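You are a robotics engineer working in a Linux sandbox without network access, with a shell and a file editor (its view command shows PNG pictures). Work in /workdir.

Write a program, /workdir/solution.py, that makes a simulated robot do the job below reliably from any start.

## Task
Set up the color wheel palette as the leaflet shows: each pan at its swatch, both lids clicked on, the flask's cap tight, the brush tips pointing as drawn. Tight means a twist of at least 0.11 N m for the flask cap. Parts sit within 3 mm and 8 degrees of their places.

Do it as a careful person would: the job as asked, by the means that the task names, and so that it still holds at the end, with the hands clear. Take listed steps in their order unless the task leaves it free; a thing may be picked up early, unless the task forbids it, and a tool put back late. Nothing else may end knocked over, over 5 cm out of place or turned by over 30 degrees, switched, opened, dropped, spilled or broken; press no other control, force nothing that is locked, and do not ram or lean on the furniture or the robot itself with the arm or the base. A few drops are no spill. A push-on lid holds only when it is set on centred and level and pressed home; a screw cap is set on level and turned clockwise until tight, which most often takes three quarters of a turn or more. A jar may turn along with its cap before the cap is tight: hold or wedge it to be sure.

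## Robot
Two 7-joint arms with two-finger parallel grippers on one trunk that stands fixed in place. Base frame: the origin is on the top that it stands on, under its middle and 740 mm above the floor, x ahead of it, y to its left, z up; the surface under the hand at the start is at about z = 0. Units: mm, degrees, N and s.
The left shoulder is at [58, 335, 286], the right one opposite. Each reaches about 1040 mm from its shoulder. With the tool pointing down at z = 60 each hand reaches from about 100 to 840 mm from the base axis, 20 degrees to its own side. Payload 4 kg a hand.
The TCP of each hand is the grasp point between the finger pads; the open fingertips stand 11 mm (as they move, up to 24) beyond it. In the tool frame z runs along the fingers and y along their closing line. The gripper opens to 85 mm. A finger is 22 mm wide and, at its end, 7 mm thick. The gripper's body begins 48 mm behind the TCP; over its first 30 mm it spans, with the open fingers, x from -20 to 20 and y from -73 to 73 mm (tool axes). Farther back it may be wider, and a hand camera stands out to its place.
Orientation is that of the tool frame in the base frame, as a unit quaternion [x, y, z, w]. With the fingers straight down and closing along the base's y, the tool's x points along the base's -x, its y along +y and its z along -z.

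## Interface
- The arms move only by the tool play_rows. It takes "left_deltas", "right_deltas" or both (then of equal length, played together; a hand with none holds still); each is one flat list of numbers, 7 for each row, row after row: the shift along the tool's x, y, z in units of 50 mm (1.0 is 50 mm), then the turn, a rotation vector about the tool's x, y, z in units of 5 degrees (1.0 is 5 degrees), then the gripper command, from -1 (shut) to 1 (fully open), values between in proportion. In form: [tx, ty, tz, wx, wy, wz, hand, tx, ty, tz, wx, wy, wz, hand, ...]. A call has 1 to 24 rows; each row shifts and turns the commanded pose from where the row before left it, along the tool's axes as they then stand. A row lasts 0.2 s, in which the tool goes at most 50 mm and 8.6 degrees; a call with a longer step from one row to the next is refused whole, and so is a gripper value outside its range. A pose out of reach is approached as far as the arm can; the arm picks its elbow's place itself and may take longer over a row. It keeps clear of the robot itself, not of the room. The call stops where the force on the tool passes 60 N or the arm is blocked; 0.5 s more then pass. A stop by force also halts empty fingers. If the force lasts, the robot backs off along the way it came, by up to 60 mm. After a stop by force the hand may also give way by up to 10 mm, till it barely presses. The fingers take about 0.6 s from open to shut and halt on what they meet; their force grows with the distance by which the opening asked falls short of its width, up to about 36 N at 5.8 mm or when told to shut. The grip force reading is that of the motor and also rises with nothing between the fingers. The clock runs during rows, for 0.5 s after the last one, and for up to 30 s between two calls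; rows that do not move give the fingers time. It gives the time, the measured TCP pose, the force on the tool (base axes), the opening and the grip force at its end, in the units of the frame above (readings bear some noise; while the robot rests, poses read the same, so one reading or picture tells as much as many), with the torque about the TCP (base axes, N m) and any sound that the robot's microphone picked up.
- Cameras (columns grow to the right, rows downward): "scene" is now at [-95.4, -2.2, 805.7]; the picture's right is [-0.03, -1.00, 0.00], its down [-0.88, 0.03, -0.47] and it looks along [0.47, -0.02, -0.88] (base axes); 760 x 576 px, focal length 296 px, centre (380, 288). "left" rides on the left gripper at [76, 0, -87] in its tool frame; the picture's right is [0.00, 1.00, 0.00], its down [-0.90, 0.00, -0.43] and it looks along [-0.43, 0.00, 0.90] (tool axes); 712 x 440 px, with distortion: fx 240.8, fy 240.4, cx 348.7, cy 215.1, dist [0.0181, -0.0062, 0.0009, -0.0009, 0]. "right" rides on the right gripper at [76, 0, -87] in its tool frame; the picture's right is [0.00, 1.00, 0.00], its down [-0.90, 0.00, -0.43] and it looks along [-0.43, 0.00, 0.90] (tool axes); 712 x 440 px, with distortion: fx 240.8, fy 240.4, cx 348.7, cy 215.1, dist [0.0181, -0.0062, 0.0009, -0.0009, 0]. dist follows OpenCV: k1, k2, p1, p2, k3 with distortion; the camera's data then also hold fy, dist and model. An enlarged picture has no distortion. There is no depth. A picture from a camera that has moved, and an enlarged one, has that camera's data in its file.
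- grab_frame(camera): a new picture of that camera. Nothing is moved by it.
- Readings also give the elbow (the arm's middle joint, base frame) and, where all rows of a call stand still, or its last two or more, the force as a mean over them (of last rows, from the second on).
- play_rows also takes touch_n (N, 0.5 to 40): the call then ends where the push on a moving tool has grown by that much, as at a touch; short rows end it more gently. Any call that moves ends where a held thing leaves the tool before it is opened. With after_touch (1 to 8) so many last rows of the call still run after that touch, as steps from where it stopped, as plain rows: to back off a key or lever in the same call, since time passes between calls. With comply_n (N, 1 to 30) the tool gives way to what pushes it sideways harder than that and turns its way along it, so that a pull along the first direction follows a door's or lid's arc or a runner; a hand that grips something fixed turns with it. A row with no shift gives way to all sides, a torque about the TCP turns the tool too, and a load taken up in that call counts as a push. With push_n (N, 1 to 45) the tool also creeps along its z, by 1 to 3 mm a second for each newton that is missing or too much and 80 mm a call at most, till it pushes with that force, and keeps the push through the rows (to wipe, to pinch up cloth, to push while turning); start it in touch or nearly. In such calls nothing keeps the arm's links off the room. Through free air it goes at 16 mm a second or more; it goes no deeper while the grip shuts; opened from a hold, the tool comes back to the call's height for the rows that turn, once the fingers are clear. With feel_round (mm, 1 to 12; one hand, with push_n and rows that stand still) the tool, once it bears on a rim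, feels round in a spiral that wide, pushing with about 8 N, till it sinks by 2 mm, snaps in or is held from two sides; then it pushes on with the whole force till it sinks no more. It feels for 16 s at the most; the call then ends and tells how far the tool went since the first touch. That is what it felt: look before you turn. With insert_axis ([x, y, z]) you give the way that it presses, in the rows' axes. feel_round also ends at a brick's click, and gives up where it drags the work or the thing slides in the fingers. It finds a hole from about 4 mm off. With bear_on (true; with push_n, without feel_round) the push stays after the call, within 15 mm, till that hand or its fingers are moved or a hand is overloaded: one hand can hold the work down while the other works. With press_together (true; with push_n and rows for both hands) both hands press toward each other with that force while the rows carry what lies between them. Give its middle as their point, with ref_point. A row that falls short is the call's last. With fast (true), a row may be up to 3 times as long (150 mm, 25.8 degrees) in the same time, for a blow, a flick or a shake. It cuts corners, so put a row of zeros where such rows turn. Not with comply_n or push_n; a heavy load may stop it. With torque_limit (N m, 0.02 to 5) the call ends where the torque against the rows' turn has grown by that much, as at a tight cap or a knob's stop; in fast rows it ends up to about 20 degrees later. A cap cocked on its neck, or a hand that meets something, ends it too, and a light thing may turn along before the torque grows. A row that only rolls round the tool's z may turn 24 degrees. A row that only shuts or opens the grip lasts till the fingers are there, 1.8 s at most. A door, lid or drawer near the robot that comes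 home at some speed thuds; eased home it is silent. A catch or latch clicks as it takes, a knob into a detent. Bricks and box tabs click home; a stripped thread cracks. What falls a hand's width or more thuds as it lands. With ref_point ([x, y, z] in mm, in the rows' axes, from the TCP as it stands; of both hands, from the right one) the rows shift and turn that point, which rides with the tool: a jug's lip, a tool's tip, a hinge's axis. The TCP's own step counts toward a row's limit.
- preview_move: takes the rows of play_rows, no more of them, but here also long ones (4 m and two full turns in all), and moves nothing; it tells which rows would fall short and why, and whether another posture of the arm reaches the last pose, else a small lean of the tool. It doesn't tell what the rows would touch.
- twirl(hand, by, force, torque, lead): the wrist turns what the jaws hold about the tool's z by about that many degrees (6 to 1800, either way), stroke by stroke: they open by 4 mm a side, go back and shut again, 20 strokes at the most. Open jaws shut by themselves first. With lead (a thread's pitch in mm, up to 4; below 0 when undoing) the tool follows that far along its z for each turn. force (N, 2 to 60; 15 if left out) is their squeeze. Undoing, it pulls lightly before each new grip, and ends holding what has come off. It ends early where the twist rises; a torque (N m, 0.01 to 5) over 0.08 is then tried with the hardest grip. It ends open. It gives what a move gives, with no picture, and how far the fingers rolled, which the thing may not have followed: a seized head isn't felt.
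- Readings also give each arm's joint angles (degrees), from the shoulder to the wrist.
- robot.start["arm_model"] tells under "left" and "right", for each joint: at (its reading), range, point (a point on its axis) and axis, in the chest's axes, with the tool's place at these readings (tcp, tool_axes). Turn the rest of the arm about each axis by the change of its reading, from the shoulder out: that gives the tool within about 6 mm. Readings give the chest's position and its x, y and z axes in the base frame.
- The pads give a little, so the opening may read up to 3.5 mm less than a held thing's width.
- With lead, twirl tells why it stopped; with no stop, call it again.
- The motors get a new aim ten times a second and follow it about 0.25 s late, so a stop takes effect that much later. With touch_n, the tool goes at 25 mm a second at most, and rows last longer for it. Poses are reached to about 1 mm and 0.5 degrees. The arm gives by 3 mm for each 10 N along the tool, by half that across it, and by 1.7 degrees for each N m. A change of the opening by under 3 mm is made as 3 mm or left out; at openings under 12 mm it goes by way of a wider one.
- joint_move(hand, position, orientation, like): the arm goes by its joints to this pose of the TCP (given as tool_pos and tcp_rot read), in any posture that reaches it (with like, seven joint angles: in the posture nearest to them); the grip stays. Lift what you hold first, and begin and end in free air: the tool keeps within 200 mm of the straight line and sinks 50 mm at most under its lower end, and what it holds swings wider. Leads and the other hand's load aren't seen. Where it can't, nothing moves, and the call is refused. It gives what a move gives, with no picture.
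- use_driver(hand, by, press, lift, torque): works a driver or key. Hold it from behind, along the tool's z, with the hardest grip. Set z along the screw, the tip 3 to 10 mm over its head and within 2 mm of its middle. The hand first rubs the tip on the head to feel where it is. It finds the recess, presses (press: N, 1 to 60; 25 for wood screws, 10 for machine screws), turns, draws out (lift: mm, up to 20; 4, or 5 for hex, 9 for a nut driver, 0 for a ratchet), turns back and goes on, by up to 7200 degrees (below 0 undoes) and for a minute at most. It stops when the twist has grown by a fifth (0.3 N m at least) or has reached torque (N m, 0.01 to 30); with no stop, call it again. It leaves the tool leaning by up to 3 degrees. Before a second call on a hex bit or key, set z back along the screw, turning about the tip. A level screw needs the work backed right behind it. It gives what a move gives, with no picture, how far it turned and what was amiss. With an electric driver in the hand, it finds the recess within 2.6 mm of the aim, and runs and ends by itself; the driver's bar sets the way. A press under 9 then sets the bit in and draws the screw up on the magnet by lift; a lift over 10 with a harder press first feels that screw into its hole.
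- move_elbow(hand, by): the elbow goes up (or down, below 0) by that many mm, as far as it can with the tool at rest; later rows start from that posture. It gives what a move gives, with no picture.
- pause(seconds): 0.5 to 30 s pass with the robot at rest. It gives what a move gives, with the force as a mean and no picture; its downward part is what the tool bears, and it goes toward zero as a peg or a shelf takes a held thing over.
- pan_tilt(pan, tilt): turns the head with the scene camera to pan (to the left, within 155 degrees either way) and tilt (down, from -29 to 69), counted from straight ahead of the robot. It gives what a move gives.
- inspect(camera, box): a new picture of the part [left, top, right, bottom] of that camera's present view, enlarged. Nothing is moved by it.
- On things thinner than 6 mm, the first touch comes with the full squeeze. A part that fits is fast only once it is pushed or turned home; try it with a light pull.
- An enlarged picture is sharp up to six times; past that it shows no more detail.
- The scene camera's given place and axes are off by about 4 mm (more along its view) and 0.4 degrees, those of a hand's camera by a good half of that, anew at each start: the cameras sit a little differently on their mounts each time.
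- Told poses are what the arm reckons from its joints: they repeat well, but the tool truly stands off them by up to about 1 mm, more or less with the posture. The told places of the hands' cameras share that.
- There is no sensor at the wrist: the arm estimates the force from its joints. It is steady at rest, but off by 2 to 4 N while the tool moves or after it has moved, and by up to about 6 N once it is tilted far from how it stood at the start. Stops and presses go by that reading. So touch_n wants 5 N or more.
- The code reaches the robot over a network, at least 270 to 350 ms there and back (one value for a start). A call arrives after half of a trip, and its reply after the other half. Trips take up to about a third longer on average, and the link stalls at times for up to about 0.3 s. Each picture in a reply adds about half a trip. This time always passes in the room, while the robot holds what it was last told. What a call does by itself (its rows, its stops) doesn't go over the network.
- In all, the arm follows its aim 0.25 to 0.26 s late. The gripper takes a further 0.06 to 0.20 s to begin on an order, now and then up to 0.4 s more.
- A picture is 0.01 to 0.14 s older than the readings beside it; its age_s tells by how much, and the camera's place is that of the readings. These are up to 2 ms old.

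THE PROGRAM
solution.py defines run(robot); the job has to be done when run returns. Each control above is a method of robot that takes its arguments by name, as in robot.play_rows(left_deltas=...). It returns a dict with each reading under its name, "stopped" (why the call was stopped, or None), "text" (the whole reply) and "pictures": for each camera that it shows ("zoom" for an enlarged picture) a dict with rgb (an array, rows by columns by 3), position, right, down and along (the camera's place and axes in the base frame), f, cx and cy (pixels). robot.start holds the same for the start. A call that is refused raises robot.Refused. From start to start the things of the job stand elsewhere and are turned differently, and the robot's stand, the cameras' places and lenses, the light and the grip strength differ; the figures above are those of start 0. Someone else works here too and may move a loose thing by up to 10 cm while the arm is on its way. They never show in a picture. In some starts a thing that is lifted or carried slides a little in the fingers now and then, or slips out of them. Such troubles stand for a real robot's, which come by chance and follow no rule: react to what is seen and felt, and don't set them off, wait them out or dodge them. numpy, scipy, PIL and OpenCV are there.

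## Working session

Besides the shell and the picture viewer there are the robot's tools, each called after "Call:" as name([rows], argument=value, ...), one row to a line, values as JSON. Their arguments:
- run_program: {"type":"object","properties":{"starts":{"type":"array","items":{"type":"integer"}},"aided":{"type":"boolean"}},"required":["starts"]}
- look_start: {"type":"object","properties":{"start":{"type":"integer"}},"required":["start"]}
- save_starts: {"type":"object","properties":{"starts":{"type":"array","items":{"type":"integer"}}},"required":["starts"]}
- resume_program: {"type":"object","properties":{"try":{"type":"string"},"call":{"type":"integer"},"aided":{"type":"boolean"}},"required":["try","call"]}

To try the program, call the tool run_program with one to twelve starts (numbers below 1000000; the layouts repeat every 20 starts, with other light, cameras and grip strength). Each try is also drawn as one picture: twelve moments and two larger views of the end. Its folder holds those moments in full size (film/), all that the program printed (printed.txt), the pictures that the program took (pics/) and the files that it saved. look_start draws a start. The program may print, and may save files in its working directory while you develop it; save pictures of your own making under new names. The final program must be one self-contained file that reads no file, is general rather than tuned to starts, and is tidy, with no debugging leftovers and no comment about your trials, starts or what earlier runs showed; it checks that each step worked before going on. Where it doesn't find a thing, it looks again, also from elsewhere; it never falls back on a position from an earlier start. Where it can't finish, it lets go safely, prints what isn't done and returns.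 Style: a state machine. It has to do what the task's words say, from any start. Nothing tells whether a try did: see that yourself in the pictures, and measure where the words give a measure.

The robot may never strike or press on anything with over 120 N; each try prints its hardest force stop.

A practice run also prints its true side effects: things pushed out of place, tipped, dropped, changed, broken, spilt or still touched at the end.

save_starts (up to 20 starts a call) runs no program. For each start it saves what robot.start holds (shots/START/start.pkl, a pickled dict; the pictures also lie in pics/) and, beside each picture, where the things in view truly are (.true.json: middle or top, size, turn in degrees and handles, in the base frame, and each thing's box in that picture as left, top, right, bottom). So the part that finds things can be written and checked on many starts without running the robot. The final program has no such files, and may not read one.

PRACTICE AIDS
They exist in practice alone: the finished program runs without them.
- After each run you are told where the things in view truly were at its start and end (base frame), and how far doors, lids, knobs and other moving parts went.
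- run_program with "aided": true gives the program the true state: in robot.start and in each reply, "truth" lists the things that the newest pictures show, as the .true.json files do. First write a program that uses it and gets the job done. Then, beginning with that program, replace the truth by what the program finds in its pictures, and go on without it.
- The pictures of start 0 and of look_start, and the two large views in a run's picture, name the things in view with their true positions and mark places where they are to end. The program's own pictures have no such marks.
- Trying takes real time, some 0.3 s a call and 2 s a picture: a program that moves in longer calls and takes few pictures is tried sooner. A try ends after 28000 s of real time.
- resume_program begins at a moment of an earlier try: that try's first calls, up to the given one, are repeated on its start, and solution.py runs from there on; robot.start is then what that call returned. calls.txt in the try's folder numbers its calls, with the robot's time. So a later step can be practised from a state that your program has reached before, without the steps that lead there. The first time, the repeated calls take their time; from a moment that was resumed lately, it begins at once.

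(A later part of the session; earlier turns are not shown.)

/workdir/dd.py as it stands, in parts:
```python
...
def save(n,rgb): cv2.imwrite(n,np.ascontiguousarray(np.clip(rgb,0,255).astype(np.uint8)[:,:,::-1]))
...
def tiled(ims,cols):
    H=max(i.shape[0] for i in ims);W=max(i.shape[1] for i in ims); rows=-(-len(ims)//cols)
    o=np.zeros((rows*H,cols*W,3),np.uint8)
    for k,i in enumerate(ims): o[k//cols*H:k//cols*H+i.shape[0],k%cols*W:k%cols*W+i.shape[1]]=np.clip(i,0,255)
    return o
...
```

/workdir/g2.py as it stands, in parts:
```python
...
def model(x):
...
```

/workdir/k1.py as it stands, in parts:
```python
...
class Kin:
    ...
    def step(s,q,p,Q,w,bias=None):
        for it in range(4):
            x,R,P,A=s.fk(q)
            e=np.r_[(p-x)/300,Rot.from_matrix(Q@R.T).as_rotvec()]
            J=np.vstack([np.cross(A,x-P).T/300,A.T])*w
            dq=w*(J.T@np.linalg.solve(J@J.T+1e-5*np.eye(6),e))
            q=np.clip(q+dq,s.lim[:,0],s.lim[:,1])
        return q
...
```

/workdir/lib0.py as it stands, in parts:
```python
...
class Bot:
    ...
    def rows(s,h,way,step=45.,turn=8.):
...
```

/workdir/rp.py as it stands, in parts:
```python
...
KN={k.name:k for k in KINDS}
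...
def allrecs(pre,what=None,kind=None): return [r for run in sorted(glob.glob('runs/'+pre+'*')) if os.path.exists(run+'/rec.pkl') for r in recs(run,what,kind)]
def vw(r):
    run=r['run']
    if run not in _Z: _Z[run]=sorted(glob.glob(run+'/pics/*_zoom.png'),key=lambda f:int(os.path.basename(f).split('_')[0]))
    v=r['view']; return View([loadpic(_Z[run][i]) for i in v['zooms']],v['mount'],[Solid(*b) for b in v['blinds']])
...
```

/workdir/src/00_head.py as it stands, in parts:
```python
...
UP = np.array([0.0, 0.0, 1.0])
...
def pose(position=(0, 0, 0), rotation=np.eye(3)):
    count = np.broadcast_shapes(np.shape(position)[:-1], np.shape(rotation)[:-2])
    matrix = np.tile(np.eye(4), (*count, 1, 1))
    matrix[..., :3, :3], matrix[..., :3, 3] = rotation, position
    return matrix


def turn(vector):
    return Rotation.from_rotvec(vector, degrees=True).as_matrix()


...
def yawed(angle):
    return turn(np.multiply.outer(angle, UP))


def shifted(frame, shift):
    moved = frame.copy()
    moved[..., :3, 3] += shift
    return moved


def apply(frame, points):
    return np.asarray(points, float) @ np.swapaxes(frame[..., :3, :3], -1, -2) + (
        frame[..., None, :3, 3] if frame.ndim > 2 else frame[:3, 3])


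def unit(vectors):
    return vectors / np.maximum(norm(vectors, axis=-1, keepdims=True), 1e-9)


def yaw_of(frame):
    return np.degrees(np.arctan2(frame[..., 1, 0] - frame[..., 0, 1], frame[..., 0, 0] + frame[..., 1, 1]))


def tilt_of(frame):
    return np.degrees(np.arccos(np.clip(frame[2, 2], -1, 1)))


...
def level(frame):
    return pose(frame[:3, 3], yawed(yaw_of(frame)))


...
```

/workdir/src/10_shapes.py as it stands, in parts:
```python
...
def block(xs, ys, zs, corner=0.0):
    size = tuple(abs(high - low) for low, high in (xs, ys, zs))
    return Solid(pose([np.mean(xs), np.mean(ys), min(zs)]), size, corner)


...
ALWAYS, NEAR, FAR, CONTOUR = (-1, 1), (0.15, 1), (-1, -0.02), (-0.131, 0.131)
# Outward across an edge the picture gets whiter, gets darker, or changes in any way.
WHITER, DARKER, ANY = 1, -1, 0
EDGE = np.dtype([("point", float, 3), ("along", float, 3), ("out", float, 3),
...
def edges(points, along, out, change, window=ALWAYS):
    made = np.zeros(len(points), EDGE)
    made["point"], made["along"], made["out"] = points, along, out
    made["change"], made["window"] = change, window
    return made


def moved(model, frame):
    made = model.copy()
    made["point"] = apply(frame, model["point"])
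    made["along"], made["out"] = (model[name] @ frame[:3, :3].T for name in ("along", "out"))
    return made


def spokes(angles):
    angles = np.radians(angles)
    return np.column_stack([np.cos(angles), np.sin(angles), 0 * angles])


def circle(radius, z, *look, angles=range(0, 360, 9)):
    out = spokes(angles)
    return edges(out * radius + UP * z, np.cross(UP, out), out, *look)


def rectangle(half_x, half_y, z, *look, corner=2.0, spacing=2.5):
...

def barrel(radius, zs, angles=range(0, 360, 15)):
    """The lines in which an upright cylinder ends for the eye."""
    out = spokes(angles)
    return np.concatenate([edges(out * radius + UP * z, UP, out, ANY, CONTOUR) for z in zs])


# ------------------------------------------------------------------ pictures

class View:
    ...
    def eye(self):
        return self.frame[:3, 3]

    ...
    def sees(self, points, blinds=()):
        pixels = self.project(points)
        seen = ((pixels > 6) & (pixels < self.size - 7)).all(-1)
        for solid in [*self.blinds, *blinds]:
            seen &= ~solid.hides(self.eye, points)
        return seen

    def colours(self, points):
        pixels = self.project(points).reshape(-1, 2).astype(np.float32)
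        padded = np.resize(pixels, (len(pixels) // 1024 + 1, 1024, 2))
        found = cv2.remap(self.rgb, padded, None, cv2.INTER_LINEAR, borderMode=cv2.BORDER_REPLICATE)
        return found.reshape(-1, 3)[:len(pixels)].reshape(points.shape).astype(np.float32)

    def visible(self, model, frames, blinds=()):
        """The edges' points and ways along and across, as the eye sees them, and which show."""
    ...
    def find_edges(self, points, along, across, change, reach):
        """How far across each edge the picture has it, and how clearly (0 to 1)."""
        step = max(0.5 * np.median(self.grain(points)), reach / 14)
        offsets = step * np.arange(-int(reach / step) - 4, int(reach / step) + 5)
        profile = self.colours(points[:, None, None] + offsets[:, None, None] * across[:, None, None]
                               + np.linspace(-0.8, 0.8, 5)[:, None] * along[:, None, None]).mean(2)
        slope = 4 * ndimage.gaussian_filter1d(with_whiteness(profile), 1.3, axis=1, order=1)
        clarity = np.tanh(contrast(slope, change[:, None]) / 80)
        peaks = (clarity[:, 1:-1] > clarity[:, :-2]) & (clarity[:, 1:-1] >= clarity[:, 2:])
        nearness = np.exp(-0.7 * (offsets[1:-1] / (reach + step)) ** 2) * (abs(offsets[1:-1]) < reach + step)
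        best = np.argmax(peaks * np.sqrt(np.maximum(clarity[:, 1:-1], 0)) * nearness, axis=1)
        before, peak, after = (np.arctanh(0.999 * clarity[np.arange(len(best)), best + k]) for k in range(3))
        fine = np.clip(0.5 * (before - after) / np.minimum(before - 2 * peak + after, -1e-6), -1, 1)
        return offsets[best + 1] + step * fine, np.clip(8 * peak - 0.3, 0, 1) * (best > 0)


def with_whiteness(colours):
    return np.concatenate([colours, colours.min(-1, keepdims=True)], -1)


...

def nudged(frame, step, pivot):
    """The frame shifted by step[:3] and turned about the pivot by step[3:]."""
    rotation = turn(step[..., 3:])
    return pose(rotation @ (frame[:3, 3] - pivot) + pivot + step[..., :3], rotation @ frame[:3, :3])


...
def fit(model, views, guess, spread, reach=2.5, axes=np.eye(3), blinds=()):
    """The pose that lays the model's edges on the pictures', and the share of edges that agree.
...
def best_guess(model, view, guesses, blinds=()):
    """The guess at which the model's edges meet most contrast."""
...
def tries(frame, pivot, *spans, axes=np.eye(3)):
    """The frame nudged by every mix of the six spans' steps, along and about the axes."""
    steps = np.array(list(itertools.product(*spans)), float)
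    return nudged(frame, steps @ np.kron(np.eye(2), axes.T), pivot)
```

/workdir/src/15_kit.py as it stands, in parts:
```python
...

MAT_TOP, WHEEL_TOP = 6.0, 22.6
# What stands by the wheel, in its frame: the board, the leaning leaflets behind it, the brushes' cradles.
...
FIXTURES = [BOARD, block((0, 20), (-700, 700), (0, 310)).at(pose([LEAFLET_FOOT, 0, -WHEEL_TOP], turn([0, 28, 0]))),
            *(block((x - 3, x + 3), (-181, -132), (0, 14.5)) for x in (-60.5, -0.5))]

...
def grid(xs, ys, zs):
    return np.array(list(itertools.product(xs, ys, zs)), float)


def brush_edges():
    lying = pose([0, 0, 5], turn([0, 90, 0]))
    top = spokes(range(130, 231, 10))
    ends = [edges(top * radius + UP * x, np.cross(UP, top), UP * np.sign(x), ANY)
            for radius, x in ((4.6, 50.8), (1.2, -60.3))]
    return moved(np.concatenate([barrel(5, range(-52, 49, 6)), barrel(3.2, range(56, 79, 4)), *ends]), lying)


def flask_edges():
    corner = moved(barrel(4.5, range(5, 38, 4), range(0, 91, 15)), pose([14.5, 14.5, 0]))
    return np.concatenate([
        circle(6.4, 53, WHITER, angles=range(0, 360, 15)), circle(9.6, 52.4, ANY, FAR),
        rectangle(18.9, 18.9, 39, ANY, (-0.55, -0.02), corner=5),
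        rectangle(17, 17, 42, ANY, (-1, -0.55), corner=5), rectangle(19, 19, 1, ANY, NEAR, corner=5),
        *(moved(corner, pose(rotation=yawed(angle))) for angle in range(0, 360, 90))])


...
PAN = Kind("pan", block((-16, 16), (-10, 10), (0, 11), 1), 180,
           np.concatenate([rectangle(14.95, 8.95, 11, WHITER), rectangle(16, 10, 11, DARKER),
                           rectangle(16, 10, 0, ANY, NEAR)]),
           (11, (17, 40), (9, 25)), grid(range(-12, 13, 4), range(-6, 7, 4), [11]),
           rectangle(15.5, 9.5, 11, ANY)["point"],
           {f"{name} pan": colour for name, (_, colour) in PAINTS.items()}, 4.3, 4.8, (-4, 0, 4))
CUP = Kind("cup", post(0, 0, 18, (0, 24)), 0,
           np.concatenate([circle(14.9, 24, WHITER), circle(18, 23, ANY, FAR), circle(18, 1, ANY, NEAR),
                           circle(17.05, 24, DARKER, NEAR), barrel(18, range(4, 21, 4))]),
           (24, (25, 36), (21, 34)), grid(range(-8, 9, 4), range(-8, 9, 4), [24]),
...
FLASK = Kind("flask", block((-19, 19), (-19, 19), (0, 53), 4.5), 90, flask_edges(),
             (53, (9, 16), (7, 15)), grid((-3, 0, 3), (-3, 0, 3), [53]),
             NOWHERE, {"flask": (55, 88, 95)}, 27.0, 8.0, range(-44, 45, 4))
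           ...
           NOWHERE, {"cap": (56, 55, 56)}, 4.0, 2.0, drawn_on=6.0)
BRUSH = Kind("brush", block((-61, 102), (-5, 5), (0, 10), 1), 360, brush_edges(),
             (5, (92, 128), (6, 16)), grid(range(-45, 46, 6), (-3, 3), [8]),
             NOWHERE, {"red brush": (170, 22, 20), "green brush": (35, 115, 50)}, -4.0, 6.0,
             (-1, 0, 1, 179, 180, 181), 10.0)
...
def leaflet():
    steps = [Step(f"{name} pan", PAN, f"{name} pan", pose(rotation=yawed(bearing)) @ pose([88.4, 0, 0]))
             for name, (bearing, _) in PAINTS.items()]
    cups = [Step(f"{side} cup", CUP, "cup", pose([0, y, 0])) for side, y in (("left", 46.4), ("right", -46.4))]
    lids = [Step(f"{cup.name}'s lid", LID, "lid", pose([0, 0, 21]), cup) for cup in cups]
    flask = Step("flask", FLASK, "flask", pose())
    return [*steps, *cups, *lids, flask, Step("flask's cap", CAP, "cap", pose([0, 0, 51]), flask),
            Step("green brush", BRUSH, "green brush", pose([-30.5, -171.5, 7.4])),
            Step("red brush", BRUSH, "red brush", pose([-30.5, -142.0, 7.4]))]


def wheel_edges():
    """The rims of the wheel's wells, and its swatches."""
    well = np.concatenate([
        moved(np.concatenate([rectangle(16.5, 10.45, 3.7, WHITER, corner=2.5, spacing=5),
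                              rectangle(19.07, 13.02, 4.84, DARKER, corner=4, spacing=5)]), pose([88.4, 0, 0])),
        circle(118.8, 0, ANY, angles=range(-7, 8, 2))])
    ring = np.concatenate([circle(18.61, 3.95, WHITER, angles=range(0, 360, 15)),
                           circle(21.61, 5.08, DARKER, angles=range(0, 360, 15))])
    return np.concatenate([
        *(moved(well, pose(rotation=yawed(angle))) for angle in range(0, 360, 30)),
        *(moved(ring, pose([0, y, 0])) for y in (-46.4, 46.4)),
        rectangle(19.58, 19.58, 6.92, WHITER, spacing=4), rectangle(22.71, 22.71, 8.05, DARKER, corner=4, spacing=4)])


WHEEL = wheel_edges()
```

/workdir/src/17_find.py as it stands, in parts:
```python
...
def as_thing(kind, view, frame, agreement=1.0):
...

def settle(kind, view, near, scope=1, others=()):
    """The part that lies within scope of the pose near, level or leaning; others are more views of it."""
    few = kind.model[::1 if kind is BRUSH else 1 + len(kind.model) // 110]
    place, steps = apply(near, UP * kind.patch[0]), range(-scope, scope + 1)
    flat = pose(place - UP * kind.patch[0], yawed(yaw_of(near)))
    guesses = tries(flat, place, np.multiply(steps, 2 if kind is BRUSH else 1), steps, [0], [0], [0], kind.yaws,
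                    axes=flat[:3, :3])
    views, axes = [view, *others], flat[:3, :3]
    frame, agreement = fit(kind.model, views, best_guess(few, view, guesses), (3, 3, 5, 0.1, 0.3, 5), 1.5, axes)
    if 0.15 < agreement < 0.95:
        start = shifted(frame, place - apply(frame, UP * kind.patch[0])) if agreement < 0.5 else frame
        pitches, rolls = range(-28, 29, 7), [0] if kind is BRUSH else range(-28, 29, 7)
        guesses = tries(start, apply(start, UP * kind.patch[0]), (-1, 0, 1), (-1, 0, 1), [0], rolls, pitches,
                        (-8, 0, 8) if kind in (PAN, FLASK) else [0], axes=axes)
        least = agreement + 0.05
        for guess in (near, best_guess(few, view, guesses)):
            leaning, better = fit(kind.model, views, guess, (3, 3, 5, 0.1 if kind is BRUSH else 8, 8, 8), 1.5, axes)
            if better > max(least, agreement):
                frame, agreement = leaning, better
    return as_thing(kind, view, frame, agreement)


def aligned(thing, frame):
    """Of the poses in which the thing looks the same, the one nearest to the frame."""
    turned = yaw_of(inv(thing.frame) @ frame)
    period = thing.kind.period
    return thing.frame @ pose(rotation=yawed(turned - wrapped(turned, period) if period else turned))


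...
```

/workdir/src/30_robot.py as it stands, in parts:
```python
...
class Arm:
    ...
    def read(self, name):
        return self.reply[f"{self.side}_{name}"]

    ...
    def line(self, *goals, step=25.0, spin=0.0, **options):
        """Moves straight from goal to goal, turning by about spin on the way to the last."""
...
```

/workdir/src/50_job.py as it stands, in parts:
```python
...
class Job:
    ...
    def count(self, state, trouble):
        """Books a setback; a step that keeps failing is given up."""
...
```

View /workdir/v/a.png

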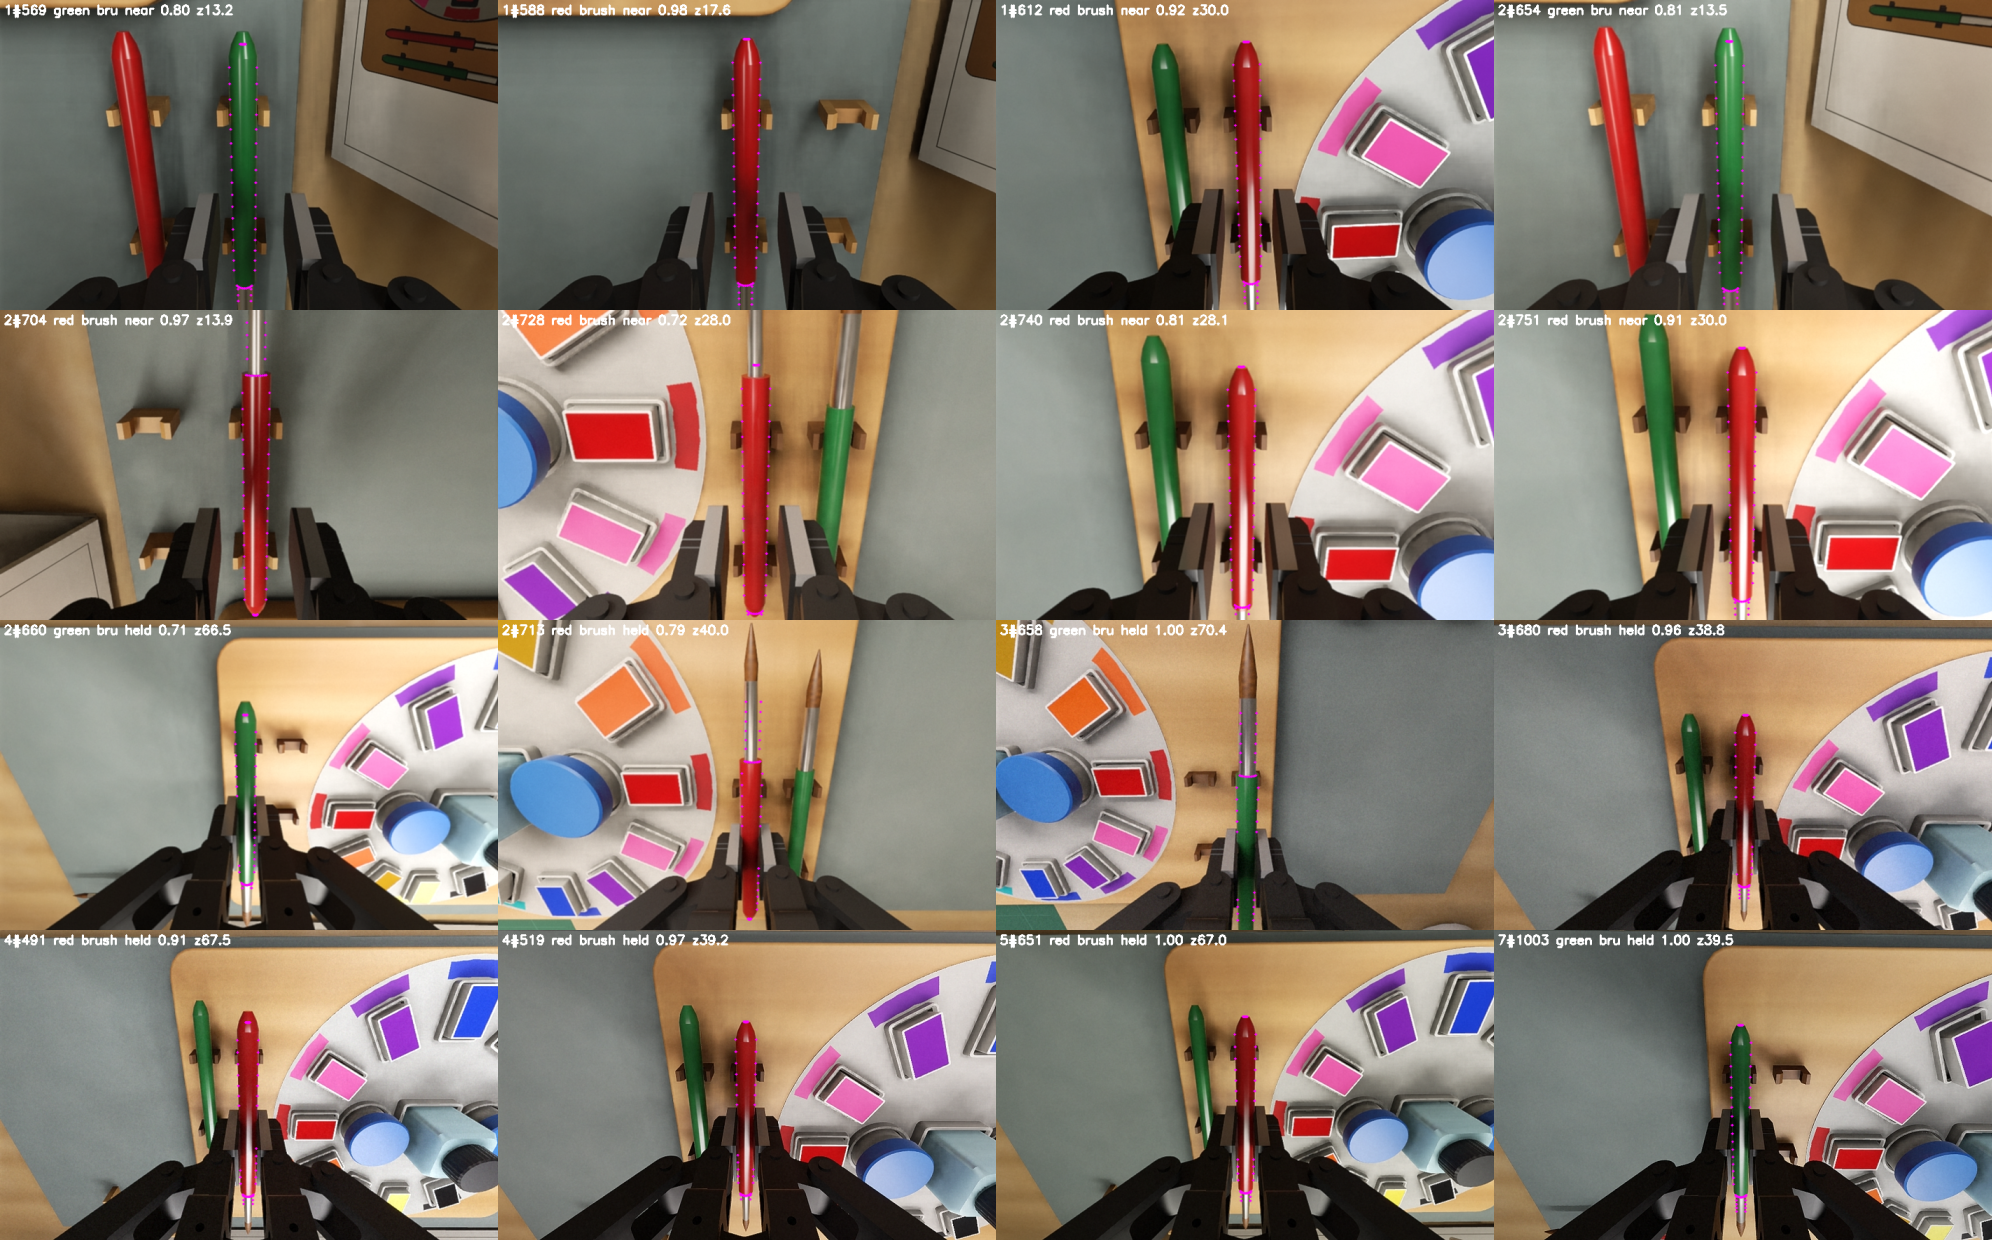

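```bash
cd /workdir; cat > q1.py <<'E'
from rp import *
ims=[]
for r in allrecs('013','near','brush'):
    t=[t for t in r['view']['truth'] if 'brush' in t['name'] and t['name'].split()[0]==r['step'].split()[0]]
    if not t or t[0]['centre'][2]!=23: continue
    t=t[0]; v=vw(r); c=np.array(t['centre'])+[0,t['size'][2]/2-60,.6]
    xs=np.arange(-66,108,.1); ys=np.arange(-8,8,.1)
    P=c+np.stack(np.broadcast_arrays(ys[:,None],-xs[None],0),-1)
    im=np.clip(v.colours(P)*1.4,0,255).astype(np.uint8).copy()
    for x in range(-60,101,10): cv2.line(im,(int((x+66)*10),0),(int((x+66)*10),18),(255,255,0),1)
    for y in (30,130): im[y,::4]=255
    ims.append(im)
save('v/a.png',tiled(ims[:9],1))
E
python q1.py
cat > q2.py <<'E'
from rp import *
def groups(model):
    key=[(round(float(np.hypot(*e['point'][:2])),2) if ROUND else 0,round(e['point'][2],2) if abs(e['along'][2])<.5 else -1,e['change'],tuple(e['window']),0 if ROUND else round(float(e['point']@e['out']),2)) for e in model]
    U=sorted(set(key)); return U,np.array([U.index(k) for k in key])
for kn in sys.argv[1:]:
    kind=KN[kn]; ROUND=kn in('cup','lid','cap'); U,G=groups(kind.model); rows=[];rhs=[];W=[]
    R=[r for r in allrecs('013','near',kn) if r['out'][1]>.8 and tilt_of(r['out'][0])<1 and 5<r['out'][0][2,3]<8 or r['out'][0][2,3]<1.5 and r['out'][1]>.8][:30]
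    n=len(R); m=len(U)
    for i,r in enumerate(R):
        v=vw(r); f=level(r['out'][0]); z=(6 if f[2,3]>3 else 0)+.6
        f=shifted(f,(v.eye-f[:3,3])*(z-f[2,3])/(v.eye[2]-f[2,3]))
        P,A,X,sh=v.visible(kind.model,f); out=kind.model['out']@f[:3,:3].T
        miss,cl=v.find_edges(P[sh],A[sh],X[sh],kind.model['change'][sh],.7)
        for p,x,o,g,e,c in zip(P[sh],X[sh],out[sh],G[sh],miss,cl):
            row=np.zeros(3*n+2*m); row[3*i:3*i+2]=x[:2]; row[3*i+2]=np.cross(p-f[:3,3],x)[2]/20; row[3*n+2*g]=x@o; row[3*n+2*g+1]=x[2]
            rows.append(row); rhs.append(e); W.append(c)
    A=np.array(rows);b=np.array(rhs);W=np.array(W);w=W.copy()
    for _ in range(6):
        s=np.linalg.solve(A.T*w@A+np.diag([1e-3]*(3*n)+[.5,5]*m),A.T*w@b); e=b-A@s; w=W/(1+(e/.12)**2)
    print(kn,n)
    for g,u in enumerate(U):
        k=(A[:,3*n+2*g]!=0)
        if k.sum(): print('  ',[np.round(x,2).tolist() for x in u],'dr %.2f dz %.2f'%tuple(s[3*n+2*g:3*n+2*g+2]),'n',k.sum(),'clar %.2f'%W[k].mean(),'mad %.2f'%np.median(abs(e[k])))
E
python q2.py pan cup lid cap flask
```

```text
pan 30
   [0, 0.0, 0.0, [0.15, 1.0], 16.0] dr -0.43 dz 0.05 n 200 clar 0.55 mad 0.10
   [0, 11.0, -1.0, [-1.0, 1.0], 10.0] dr 0.03 dz 0.00 n 720 clar 1.00 mad 0.02
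   [0, 11.0, -1.0, [-1.0, 1.0], 16.0] dr 0.07 dz -0.10 n 480 clar 1.00 mad 0.02
   [0, 11.0, 1.0, [-1.0, 1.0], 8.95] dr 0.04 dz -0.01 n 660 clar 1.00 mad 0.02
   [0, 11.0, 1.0, [-1.0, 1.0], 14.95] dr 0.06 dz 0.04 n 420 clar 1.00 mad 0.04
cup 10
   [14.9, 24.0, 1.0, [-1.0, 1.0], 0] dr 0.03 dz 0.03 n 400 clar 0.98 mad 0.02
   [17.05, 24.0, -1.0, [0.15, 1.0], 0] dr -0.04 dz 0.00 n 74 clar 0.62 mad 0.03
   [18.0, -1, 0.0, [-0.13, 0.13], 0] dr 0.11 dz 0.00 n 70 clar 1.00 mad 0.02
   [18.0, 1.0, 0.0, [0.15, 1.0], 0] dr 0.03 dz -0.04 n 66 clar 0.98 mad 0.02
   [18.0, 23.0, 0.0, [-1.0, -0.02], 0] dr 0.02 dz 0.03 n 285 clar 0.99 mad 0.03
lid 14
   [20.1, 11.0, 0.0, [0.15, 1.0], 0] dr 0.00 dz -0.08 n 182 clar 0.88 mad 0.02
   [21.0, 0.0, 0.0, [0.15, 1.0], 0] dr 0.01 dz 0.15 n 173 clar 0.92 mad 0.03
   [21.1, -1, 0.0, [-0.13, 0.13], 0] dr 0.04 dz 0.00 n 56 clar 0.97 mad 0.04
   [21.1, 10.0, 0.0, [-1.0, -0.02], 0] dr 0.00 dz -0.12 n 324 clar 1.00 mad 0.06
cap 3
   [12.9, 13.5, 0.0, [0.15, 1.0], 0] dr 0.03 dz 0.00 n 43 clar 0.57 mad 0.05
   [13.8, 12.7, 0.0, [-1.0, -0.02], 0] dr -0.01 dz -0.01 n 66 clar 0.98 mad 0.07
   [13.9, 0.3, 0.0, [0.15, 1.0], 0] dr -0.03 dz 0.01 n 42 clar 0.95 mad 0.04
   [14.0, -1, 0.0, [-0.13, 0.13], 0] dr -0.06 dz 0.00 n 18 clar 0.97 mad 0.04
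flask 6
   [0, -1, 0.0, [-0.13, 0.13], 22.26] dr -0.08 dz 0.00 n 108 clar 1.00 mad 0.02
   [0, 1.0, 0.0, [0.15, 1.0], 19.0] dr 0.05 dz -0.00 n 90 clar 1.00 mad 0.02
   [0, 39.0, 0.0, [-0.55, -0.02], 18.9] dr -0.01 dz -0.00 n 180 clar 1.00 mad 0.02
   [0, 42.0, 0.0, [-1.0, -0.55], 17.0] dr -0.02 dz -0.00 n 78 clar 0.99 mad 0.03
   [0, 52.4, 0.0, [-1.0, -0.02], 9.6] dr -0.31 dz 0.04 n 126 clar 0.89 mad 0.08
   [0, 53.0, 1.0, [-1.0, 1.0], 6.4] dr 0.02 dz -0.03 n 144 clar 1.00 mad 0.01
```

View /workdir/v/a.png

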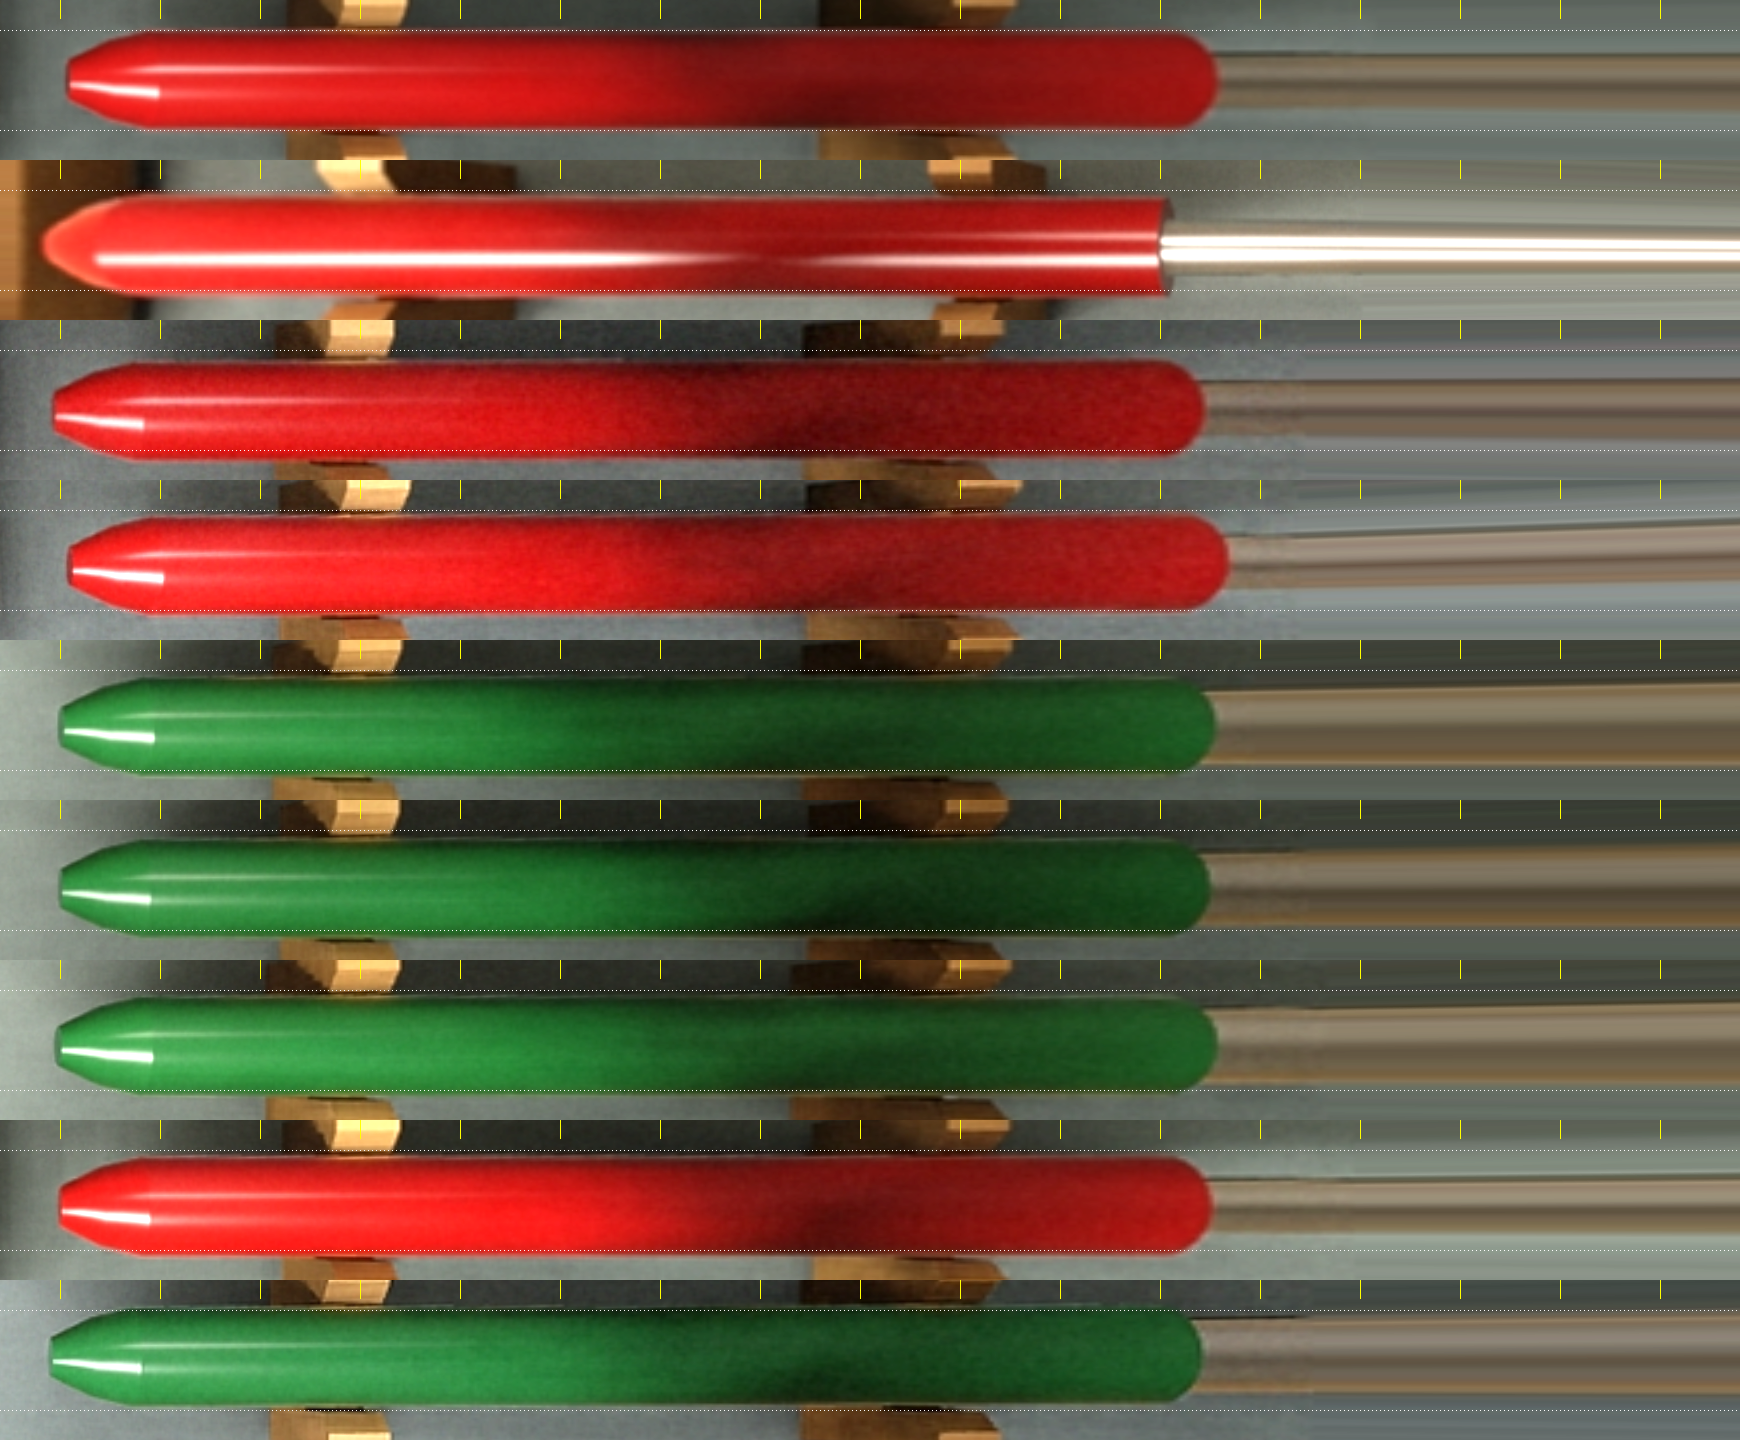

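```bash
cd /workdir; cat > ed.py <<'E'
def sub(f,a,b):
    s=open('src/'+f).read(); assert s.count(a)==1,(f,a,s.count(a)); open('src/'+f,'w').write(s.replace(a,b))
def subdef(f,start,end,new):
    s=open('src/'+f).read(); assert s.count(start)==1,(start,s.count(start)); i=s.index(start); j=s.index(end,i+len(start)) if end else len(s)
    open('src/'+f,'w').write(s[:i]+new+s[j:])
E
cat > q2.py <<'E'
from rp import *
top=np.concatenate([rectangle(15,9,11,WHITER)]); foot=rectangle(16,10,0,ANY,(0.1,1))
out=[]
for r in allrecs('013','near','pan')[::2]+allrecs('013','held','pan')[::2]:
    v=vw(r); v.blinds=[]; f=r['out'][0]
    if not v.sees(apply(f,top['point'])).all(): continue
    f,a=fit(top,[v],f,(3,3,3,.3,5,.5),1,f[:3,:3])
    if a<.9: continue
    P,A,X,sh=v.visible(foot,f); sh&=abs(foot['out'][:,0])>.5
    if not sh.any(): continue
    miss,cl=v.find_edges(P[sh],A[sh],X[sh],foot['change'][sh],1.)
    if cl.mean()<.7: continue
    c=X[sh][0]@f[:3,:3]; out.append((abs(c[2]/c[0]),np.median(miss)/abs(c[0])))
out=np.array(sorted(out))
for k in np.array_split(out,10): print(len(k),np.median(k,0),k[:,1].std().round(2))
E
python q2.py
```

```text
14 [ 0.11 -0.29] 0.06
14 [ 0.12 -0.44] 0.1
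14 [ 0.38 -0.53] 0.51
14 [ 0.43 -0.78] 0.14
14 [ 0.48 -0.56] 0.24
14 [ 0.49 -0.66] 0.14
13 [ 0.5 -0.7] 0.11
13 [ 0.52 -0.7 ] 0.12
13 [ 0.7 -0.8] 0.31
13 [ 0.97 -1.05] 0.19
```

```bash
cd /workdir; cat > e.py <<'E'
from ed import *
sub('10_shapes.py','''# Outward across an edge the picture gets whiter, gets darker, or changes in any way.
WHITER, DARKER, ANY = 1, -1, 0''','''# Outward across an edge the picture gets whiter or darker, changes between red and green, or changes in any way.
WHITER, DARKER, HUE, ANY = 1, -1, 2, 0''')
subdef('10_shapes.py','def barrel(','# ------------------------------------------------------------------ pictures','''def barrel(radius, zs, angles=range(0, 360, 15), change=ANY, flare=0.0):
    """The lines in which an upright cylinder, or a cone that flares by so much, ends for the eye."""
    out = spokes(angles)
    return np.concatenate([edges(out * (radius + flare * (z - zs[0])) + UP * z, unit(UP + flare * out),
                                 unit(out - flare * UP), change, CONTOUR) for z in zs])


''')
subdef('10_shapes.py','def with_whiteness','def nudged','''def channels(colours):
    """Red, green and blue with their whiteness and redness."""
    red, green = colours[..., :1], colours[..., 1:2]
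    return np.concatenate([colours, colours.min(-1, keepdims=True), 150 * (red - green) / (red + green + 20)], -1)


def contrast(step, change):
    """How much of a step in the channels is of the wanted sort."""
    return np.select([change == ANY, change == HUE], [norm(step[..., :3], axis=-1) / 1.5, abs(step[..., 4])],
                     change * step[..., 3])


''')
s=open('src/10_shapes.py').read().replace('with_whiteness','channels').replace('''    step = (channels(view.colours(points + 0.7 * across))
            - channels(view.colours(points - 0.7 * across)))''','''    step = channels(view.colours(points + 0.7 * across)) - channels(view.colours(points - 0.7 * across))'''); open('src/10_shapes.py','w').write(s)
sub('15_kit.py','6.0, 22.6','6.0, 23.0')
sub('15_kit.py','(-181, -132), (0, 14.5)) for x in (-60.5, -0.5))','(-180, -132), (0, 14)) for x in (-60, 0))')
subdef('15_kit.py','def brush_edges','def flask_edges','''def brush_edges():
    """The edges of a brush's handle: its sides, the taper and the end of its butt, and its front end."""
    top, butt = spokes(range(105, 256, 10)), spokes(range(130, 231, 20))
    upright = [barrel(4.8, range(-50, 49, 7), change=HUE),
               barrel(2.0, np.arange(-59.5, -56, 0.8), change=HUE, flare=0.5),
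               edges(butt * 1.8 - UP * 60, np.cross(UP, butt), -UP, HUE),
               edges(top * 4.8 + UP * 50, np.cross(UP, top), UP, HUE)]
    return moved(np.concatenate(upright), pose([0, 0, 4.8], turn([0, 90, 0])))


''')
sub('15_kit.py','circle(9.6, 52.4, ANY, FAR)','circle(9.3, 52.4, ANY, FAR)')
sub('15_kit.py','''rectangle(14.95, 8.95, 11, WHITER), rectangle(16, 10, 11, DARKER),
                           rectangle(16, 10, 0, ANY, NEAR)''','''rectangle(15, 9, 11, WHITER), rectangle(16.03, 10.03, 11, DARKER),
                           rectangle(15.7, 9.7, 0.8, ANY, NEAR)''')
sub('15_kit.py','circle(14.9, 24, WHITER)','circle(14.97, 24, WHITER)')
sub('15_kit.py','barrel(18, range(4, 21, 4))','barrel(18.1, range(4, 21, 4))')
sub('15_kit.py','block((-61, 102), (-5, 5), (0, 10), 1)','block((-60, 103), (-4.8, 4.8), (0, 9.6), 1)')
sub('15_kit.py','pose(rotation=yawed(bearing)) @ pose([88.4, 0, 0])','pose(rotation=yawed(bearing)) @ pose([88, 0, 0])')
sub('15_kit.py','(("left", 46.4), ("right", -46.4))','(("left", 46.2), ("right", -46.2))')
sub('15_kit.py','[-30.5, -171.5, 7.4]','[-30, -171, 7.2]')
sub('15_kit.py','[-30.5, -142.0, 7.4]','[-30, -141, 7.2]')
subdef('15_kit.py','    well = np.concatenate([','WHEEL = ','''    well = np.concatenate([
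        moved(np.concatenate([rectangle(16.43, 10.4, 3.7, WHITER, corner=2.5, spacing=5),
                              rectangle(18.98, 12.96, 4.8, DARKER, corner=4, spacing=5)]), pose([88, 0, 0])),
        circle(118.26, 0, ANY, angles=range(-7, 8, 2))])
    ring = np.concatenate([circle(18.53, 3.93, WHITER, angles=range(0, 360, 15)),
                           circle(21.51, 5.05, DARKER, angles=range(0, 360, 15))])
    return np.concatenate([
        *(moved(well, pose(rotation=yawed(angle))) for angle in range(0, 360, 30)),
        *(moved(ring, pose([0, y, 0])) for y in (-46.2, 46.2)),
        rectangle(19.49, 19.49, 6.9, WHITER, spacing=4), rectangle(22.6, 22.6, 8, DARKER, corner=4, spacing=4)])


''')
s=open('src/17_find.py').read().replace('114.4','114'); open('src/17_find.py','w').write(s)
subdef('17_find.py','def settle(','def aligned','''def slid_along(view, frame):
    """The brush's frame, shifted and turned about so that its handle covers the stretch of its colour."""
    reach = np.arange(-90, 91, 0.5)
    sight = unit(apply(frame, UP * 5) - view.eye)
    guesses = np.array([shifted(frame, sight * depth) for depth in range(-12, 13)])
    points = apply(guesses, grid(reach, (-2.5, 2.5), [8.8]))
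    redness = channels(view.colours(points))[..., 4]
    seen = view.sees(points)
    own = np.median(redness[12, np.abs(np.repeat(reach, 2) + 5) < 40])
    inside = (np.clip(2 - 5 * np.abs(redness / (own + 1e-6) - 1), -1, 1) * seen).reshape(len(guesses), -1, 2).mean(2)
    scores = ndimage.uniform_filter1d(inside, 217, axis=1) - np.abs(np.arange(-12, 13))[:, None] / 2000
    depth, middle = np.unravel_index(np.argmax(scores), scores.shape)
    return guesses[depth] @ pose([reach[middle] + 4.5, 0, 0])


def settle(kind, view, near, scope=1):
    """The part that lies within scope of the pose near, level or leaning."""
    few = kind.model[::1 if kind is BRUSH else 1 + len(kind.model) // 110]
    place, steps = apply(near, UP * kind.patch[0]), range(-scope, scope + 1)
    flat = pose(place - UP * kind.patch[0], yawed(yaw_of(near)))
    axes = flat[:3, :3]
    guess = best_guess(few, view, tries(flat, place, steps, steps, [0], [0], [0], kind.yaws, axes=axes))
    frame, agreement = fit(kind.model, [view], guess, (3, 3, 5, 0.1, 0.3, 5), 1.5, axes)
    if 0.15 < agreement < 0.95:
        start = shifted(frame, place - apply(frame, UP * kind.patch[0])) if agreement < 0.5 else frame
        pitches, rolls = range(-28, 29, 7), [0] if kind is BRUSH else range(-28, 29, 7)
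        guesses = tries(start, apply(start, UP * kind.patch[0]), (-1, 0, 1), (-1, 0, 1), [0], rolls, pitches,
                        (-8, 0, 8) if kind in (PAN, FLASK) else [0], axes=axes)
        least = agreement + 0.05
        for guess in (near, best_guess(few, view, guesses)):
            leaning, better = fit(kind.model, [view], guess, (3, 3, 5, 0.1 if kind is BRUSH else 8, 8, 8), 1.5, axes)
            if better > max(least, agreement):
                frame, agreement = leaning, better
    return as_thing(kind, view, frame, agreement)


''')
E
python e.py; grep -n "views" src/*.py | grep -v "def views" | head -20
```

```text
src/10_shapes.py:211:def fit(model, views, guess, spread, reach=2.5, axes=np.eye(3), blinds=()):
src/10_shapes.py:222:            equations(view, model, frame, span, blinds) for view in views)))
src/17_find.py:208:def lens_mount(views, wheels):
src/17_find.py:209:    """From the wheel as several views have it: how the camera sits off its told place, the wheel, the worst miss."""
src/17_find.py:215:        seen = [apply(view.told @ mount @ inv(view.frame) @ wheel, marks) for view, wheel in zip(views, wheels)]
src/50_job.py:197:        for view in self.views():
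src/50_job.py:205:        """Finds how a hand's camera truly sits, from three views of the wheel."""
src/50_job.py:206:        arm, views, wheels = self.uncalibrated[0], [], []
src/50_job.py:208:            views.append(self.gaze(arm, self.wheel[:3, 3], 120, 165, arm.sign * np.array(yaws)))
src/50_job.py:209:            wheels.append(find_wheel(views[-1]))
src/50_job.py:212:        mount, self.wheel, miss = lens_mount(views, wheels)
src/50_job.py:214:            raise Setback("a hand's views of it disagree")
src/50_job.py:232:        for view in self.views(self.spot):
```

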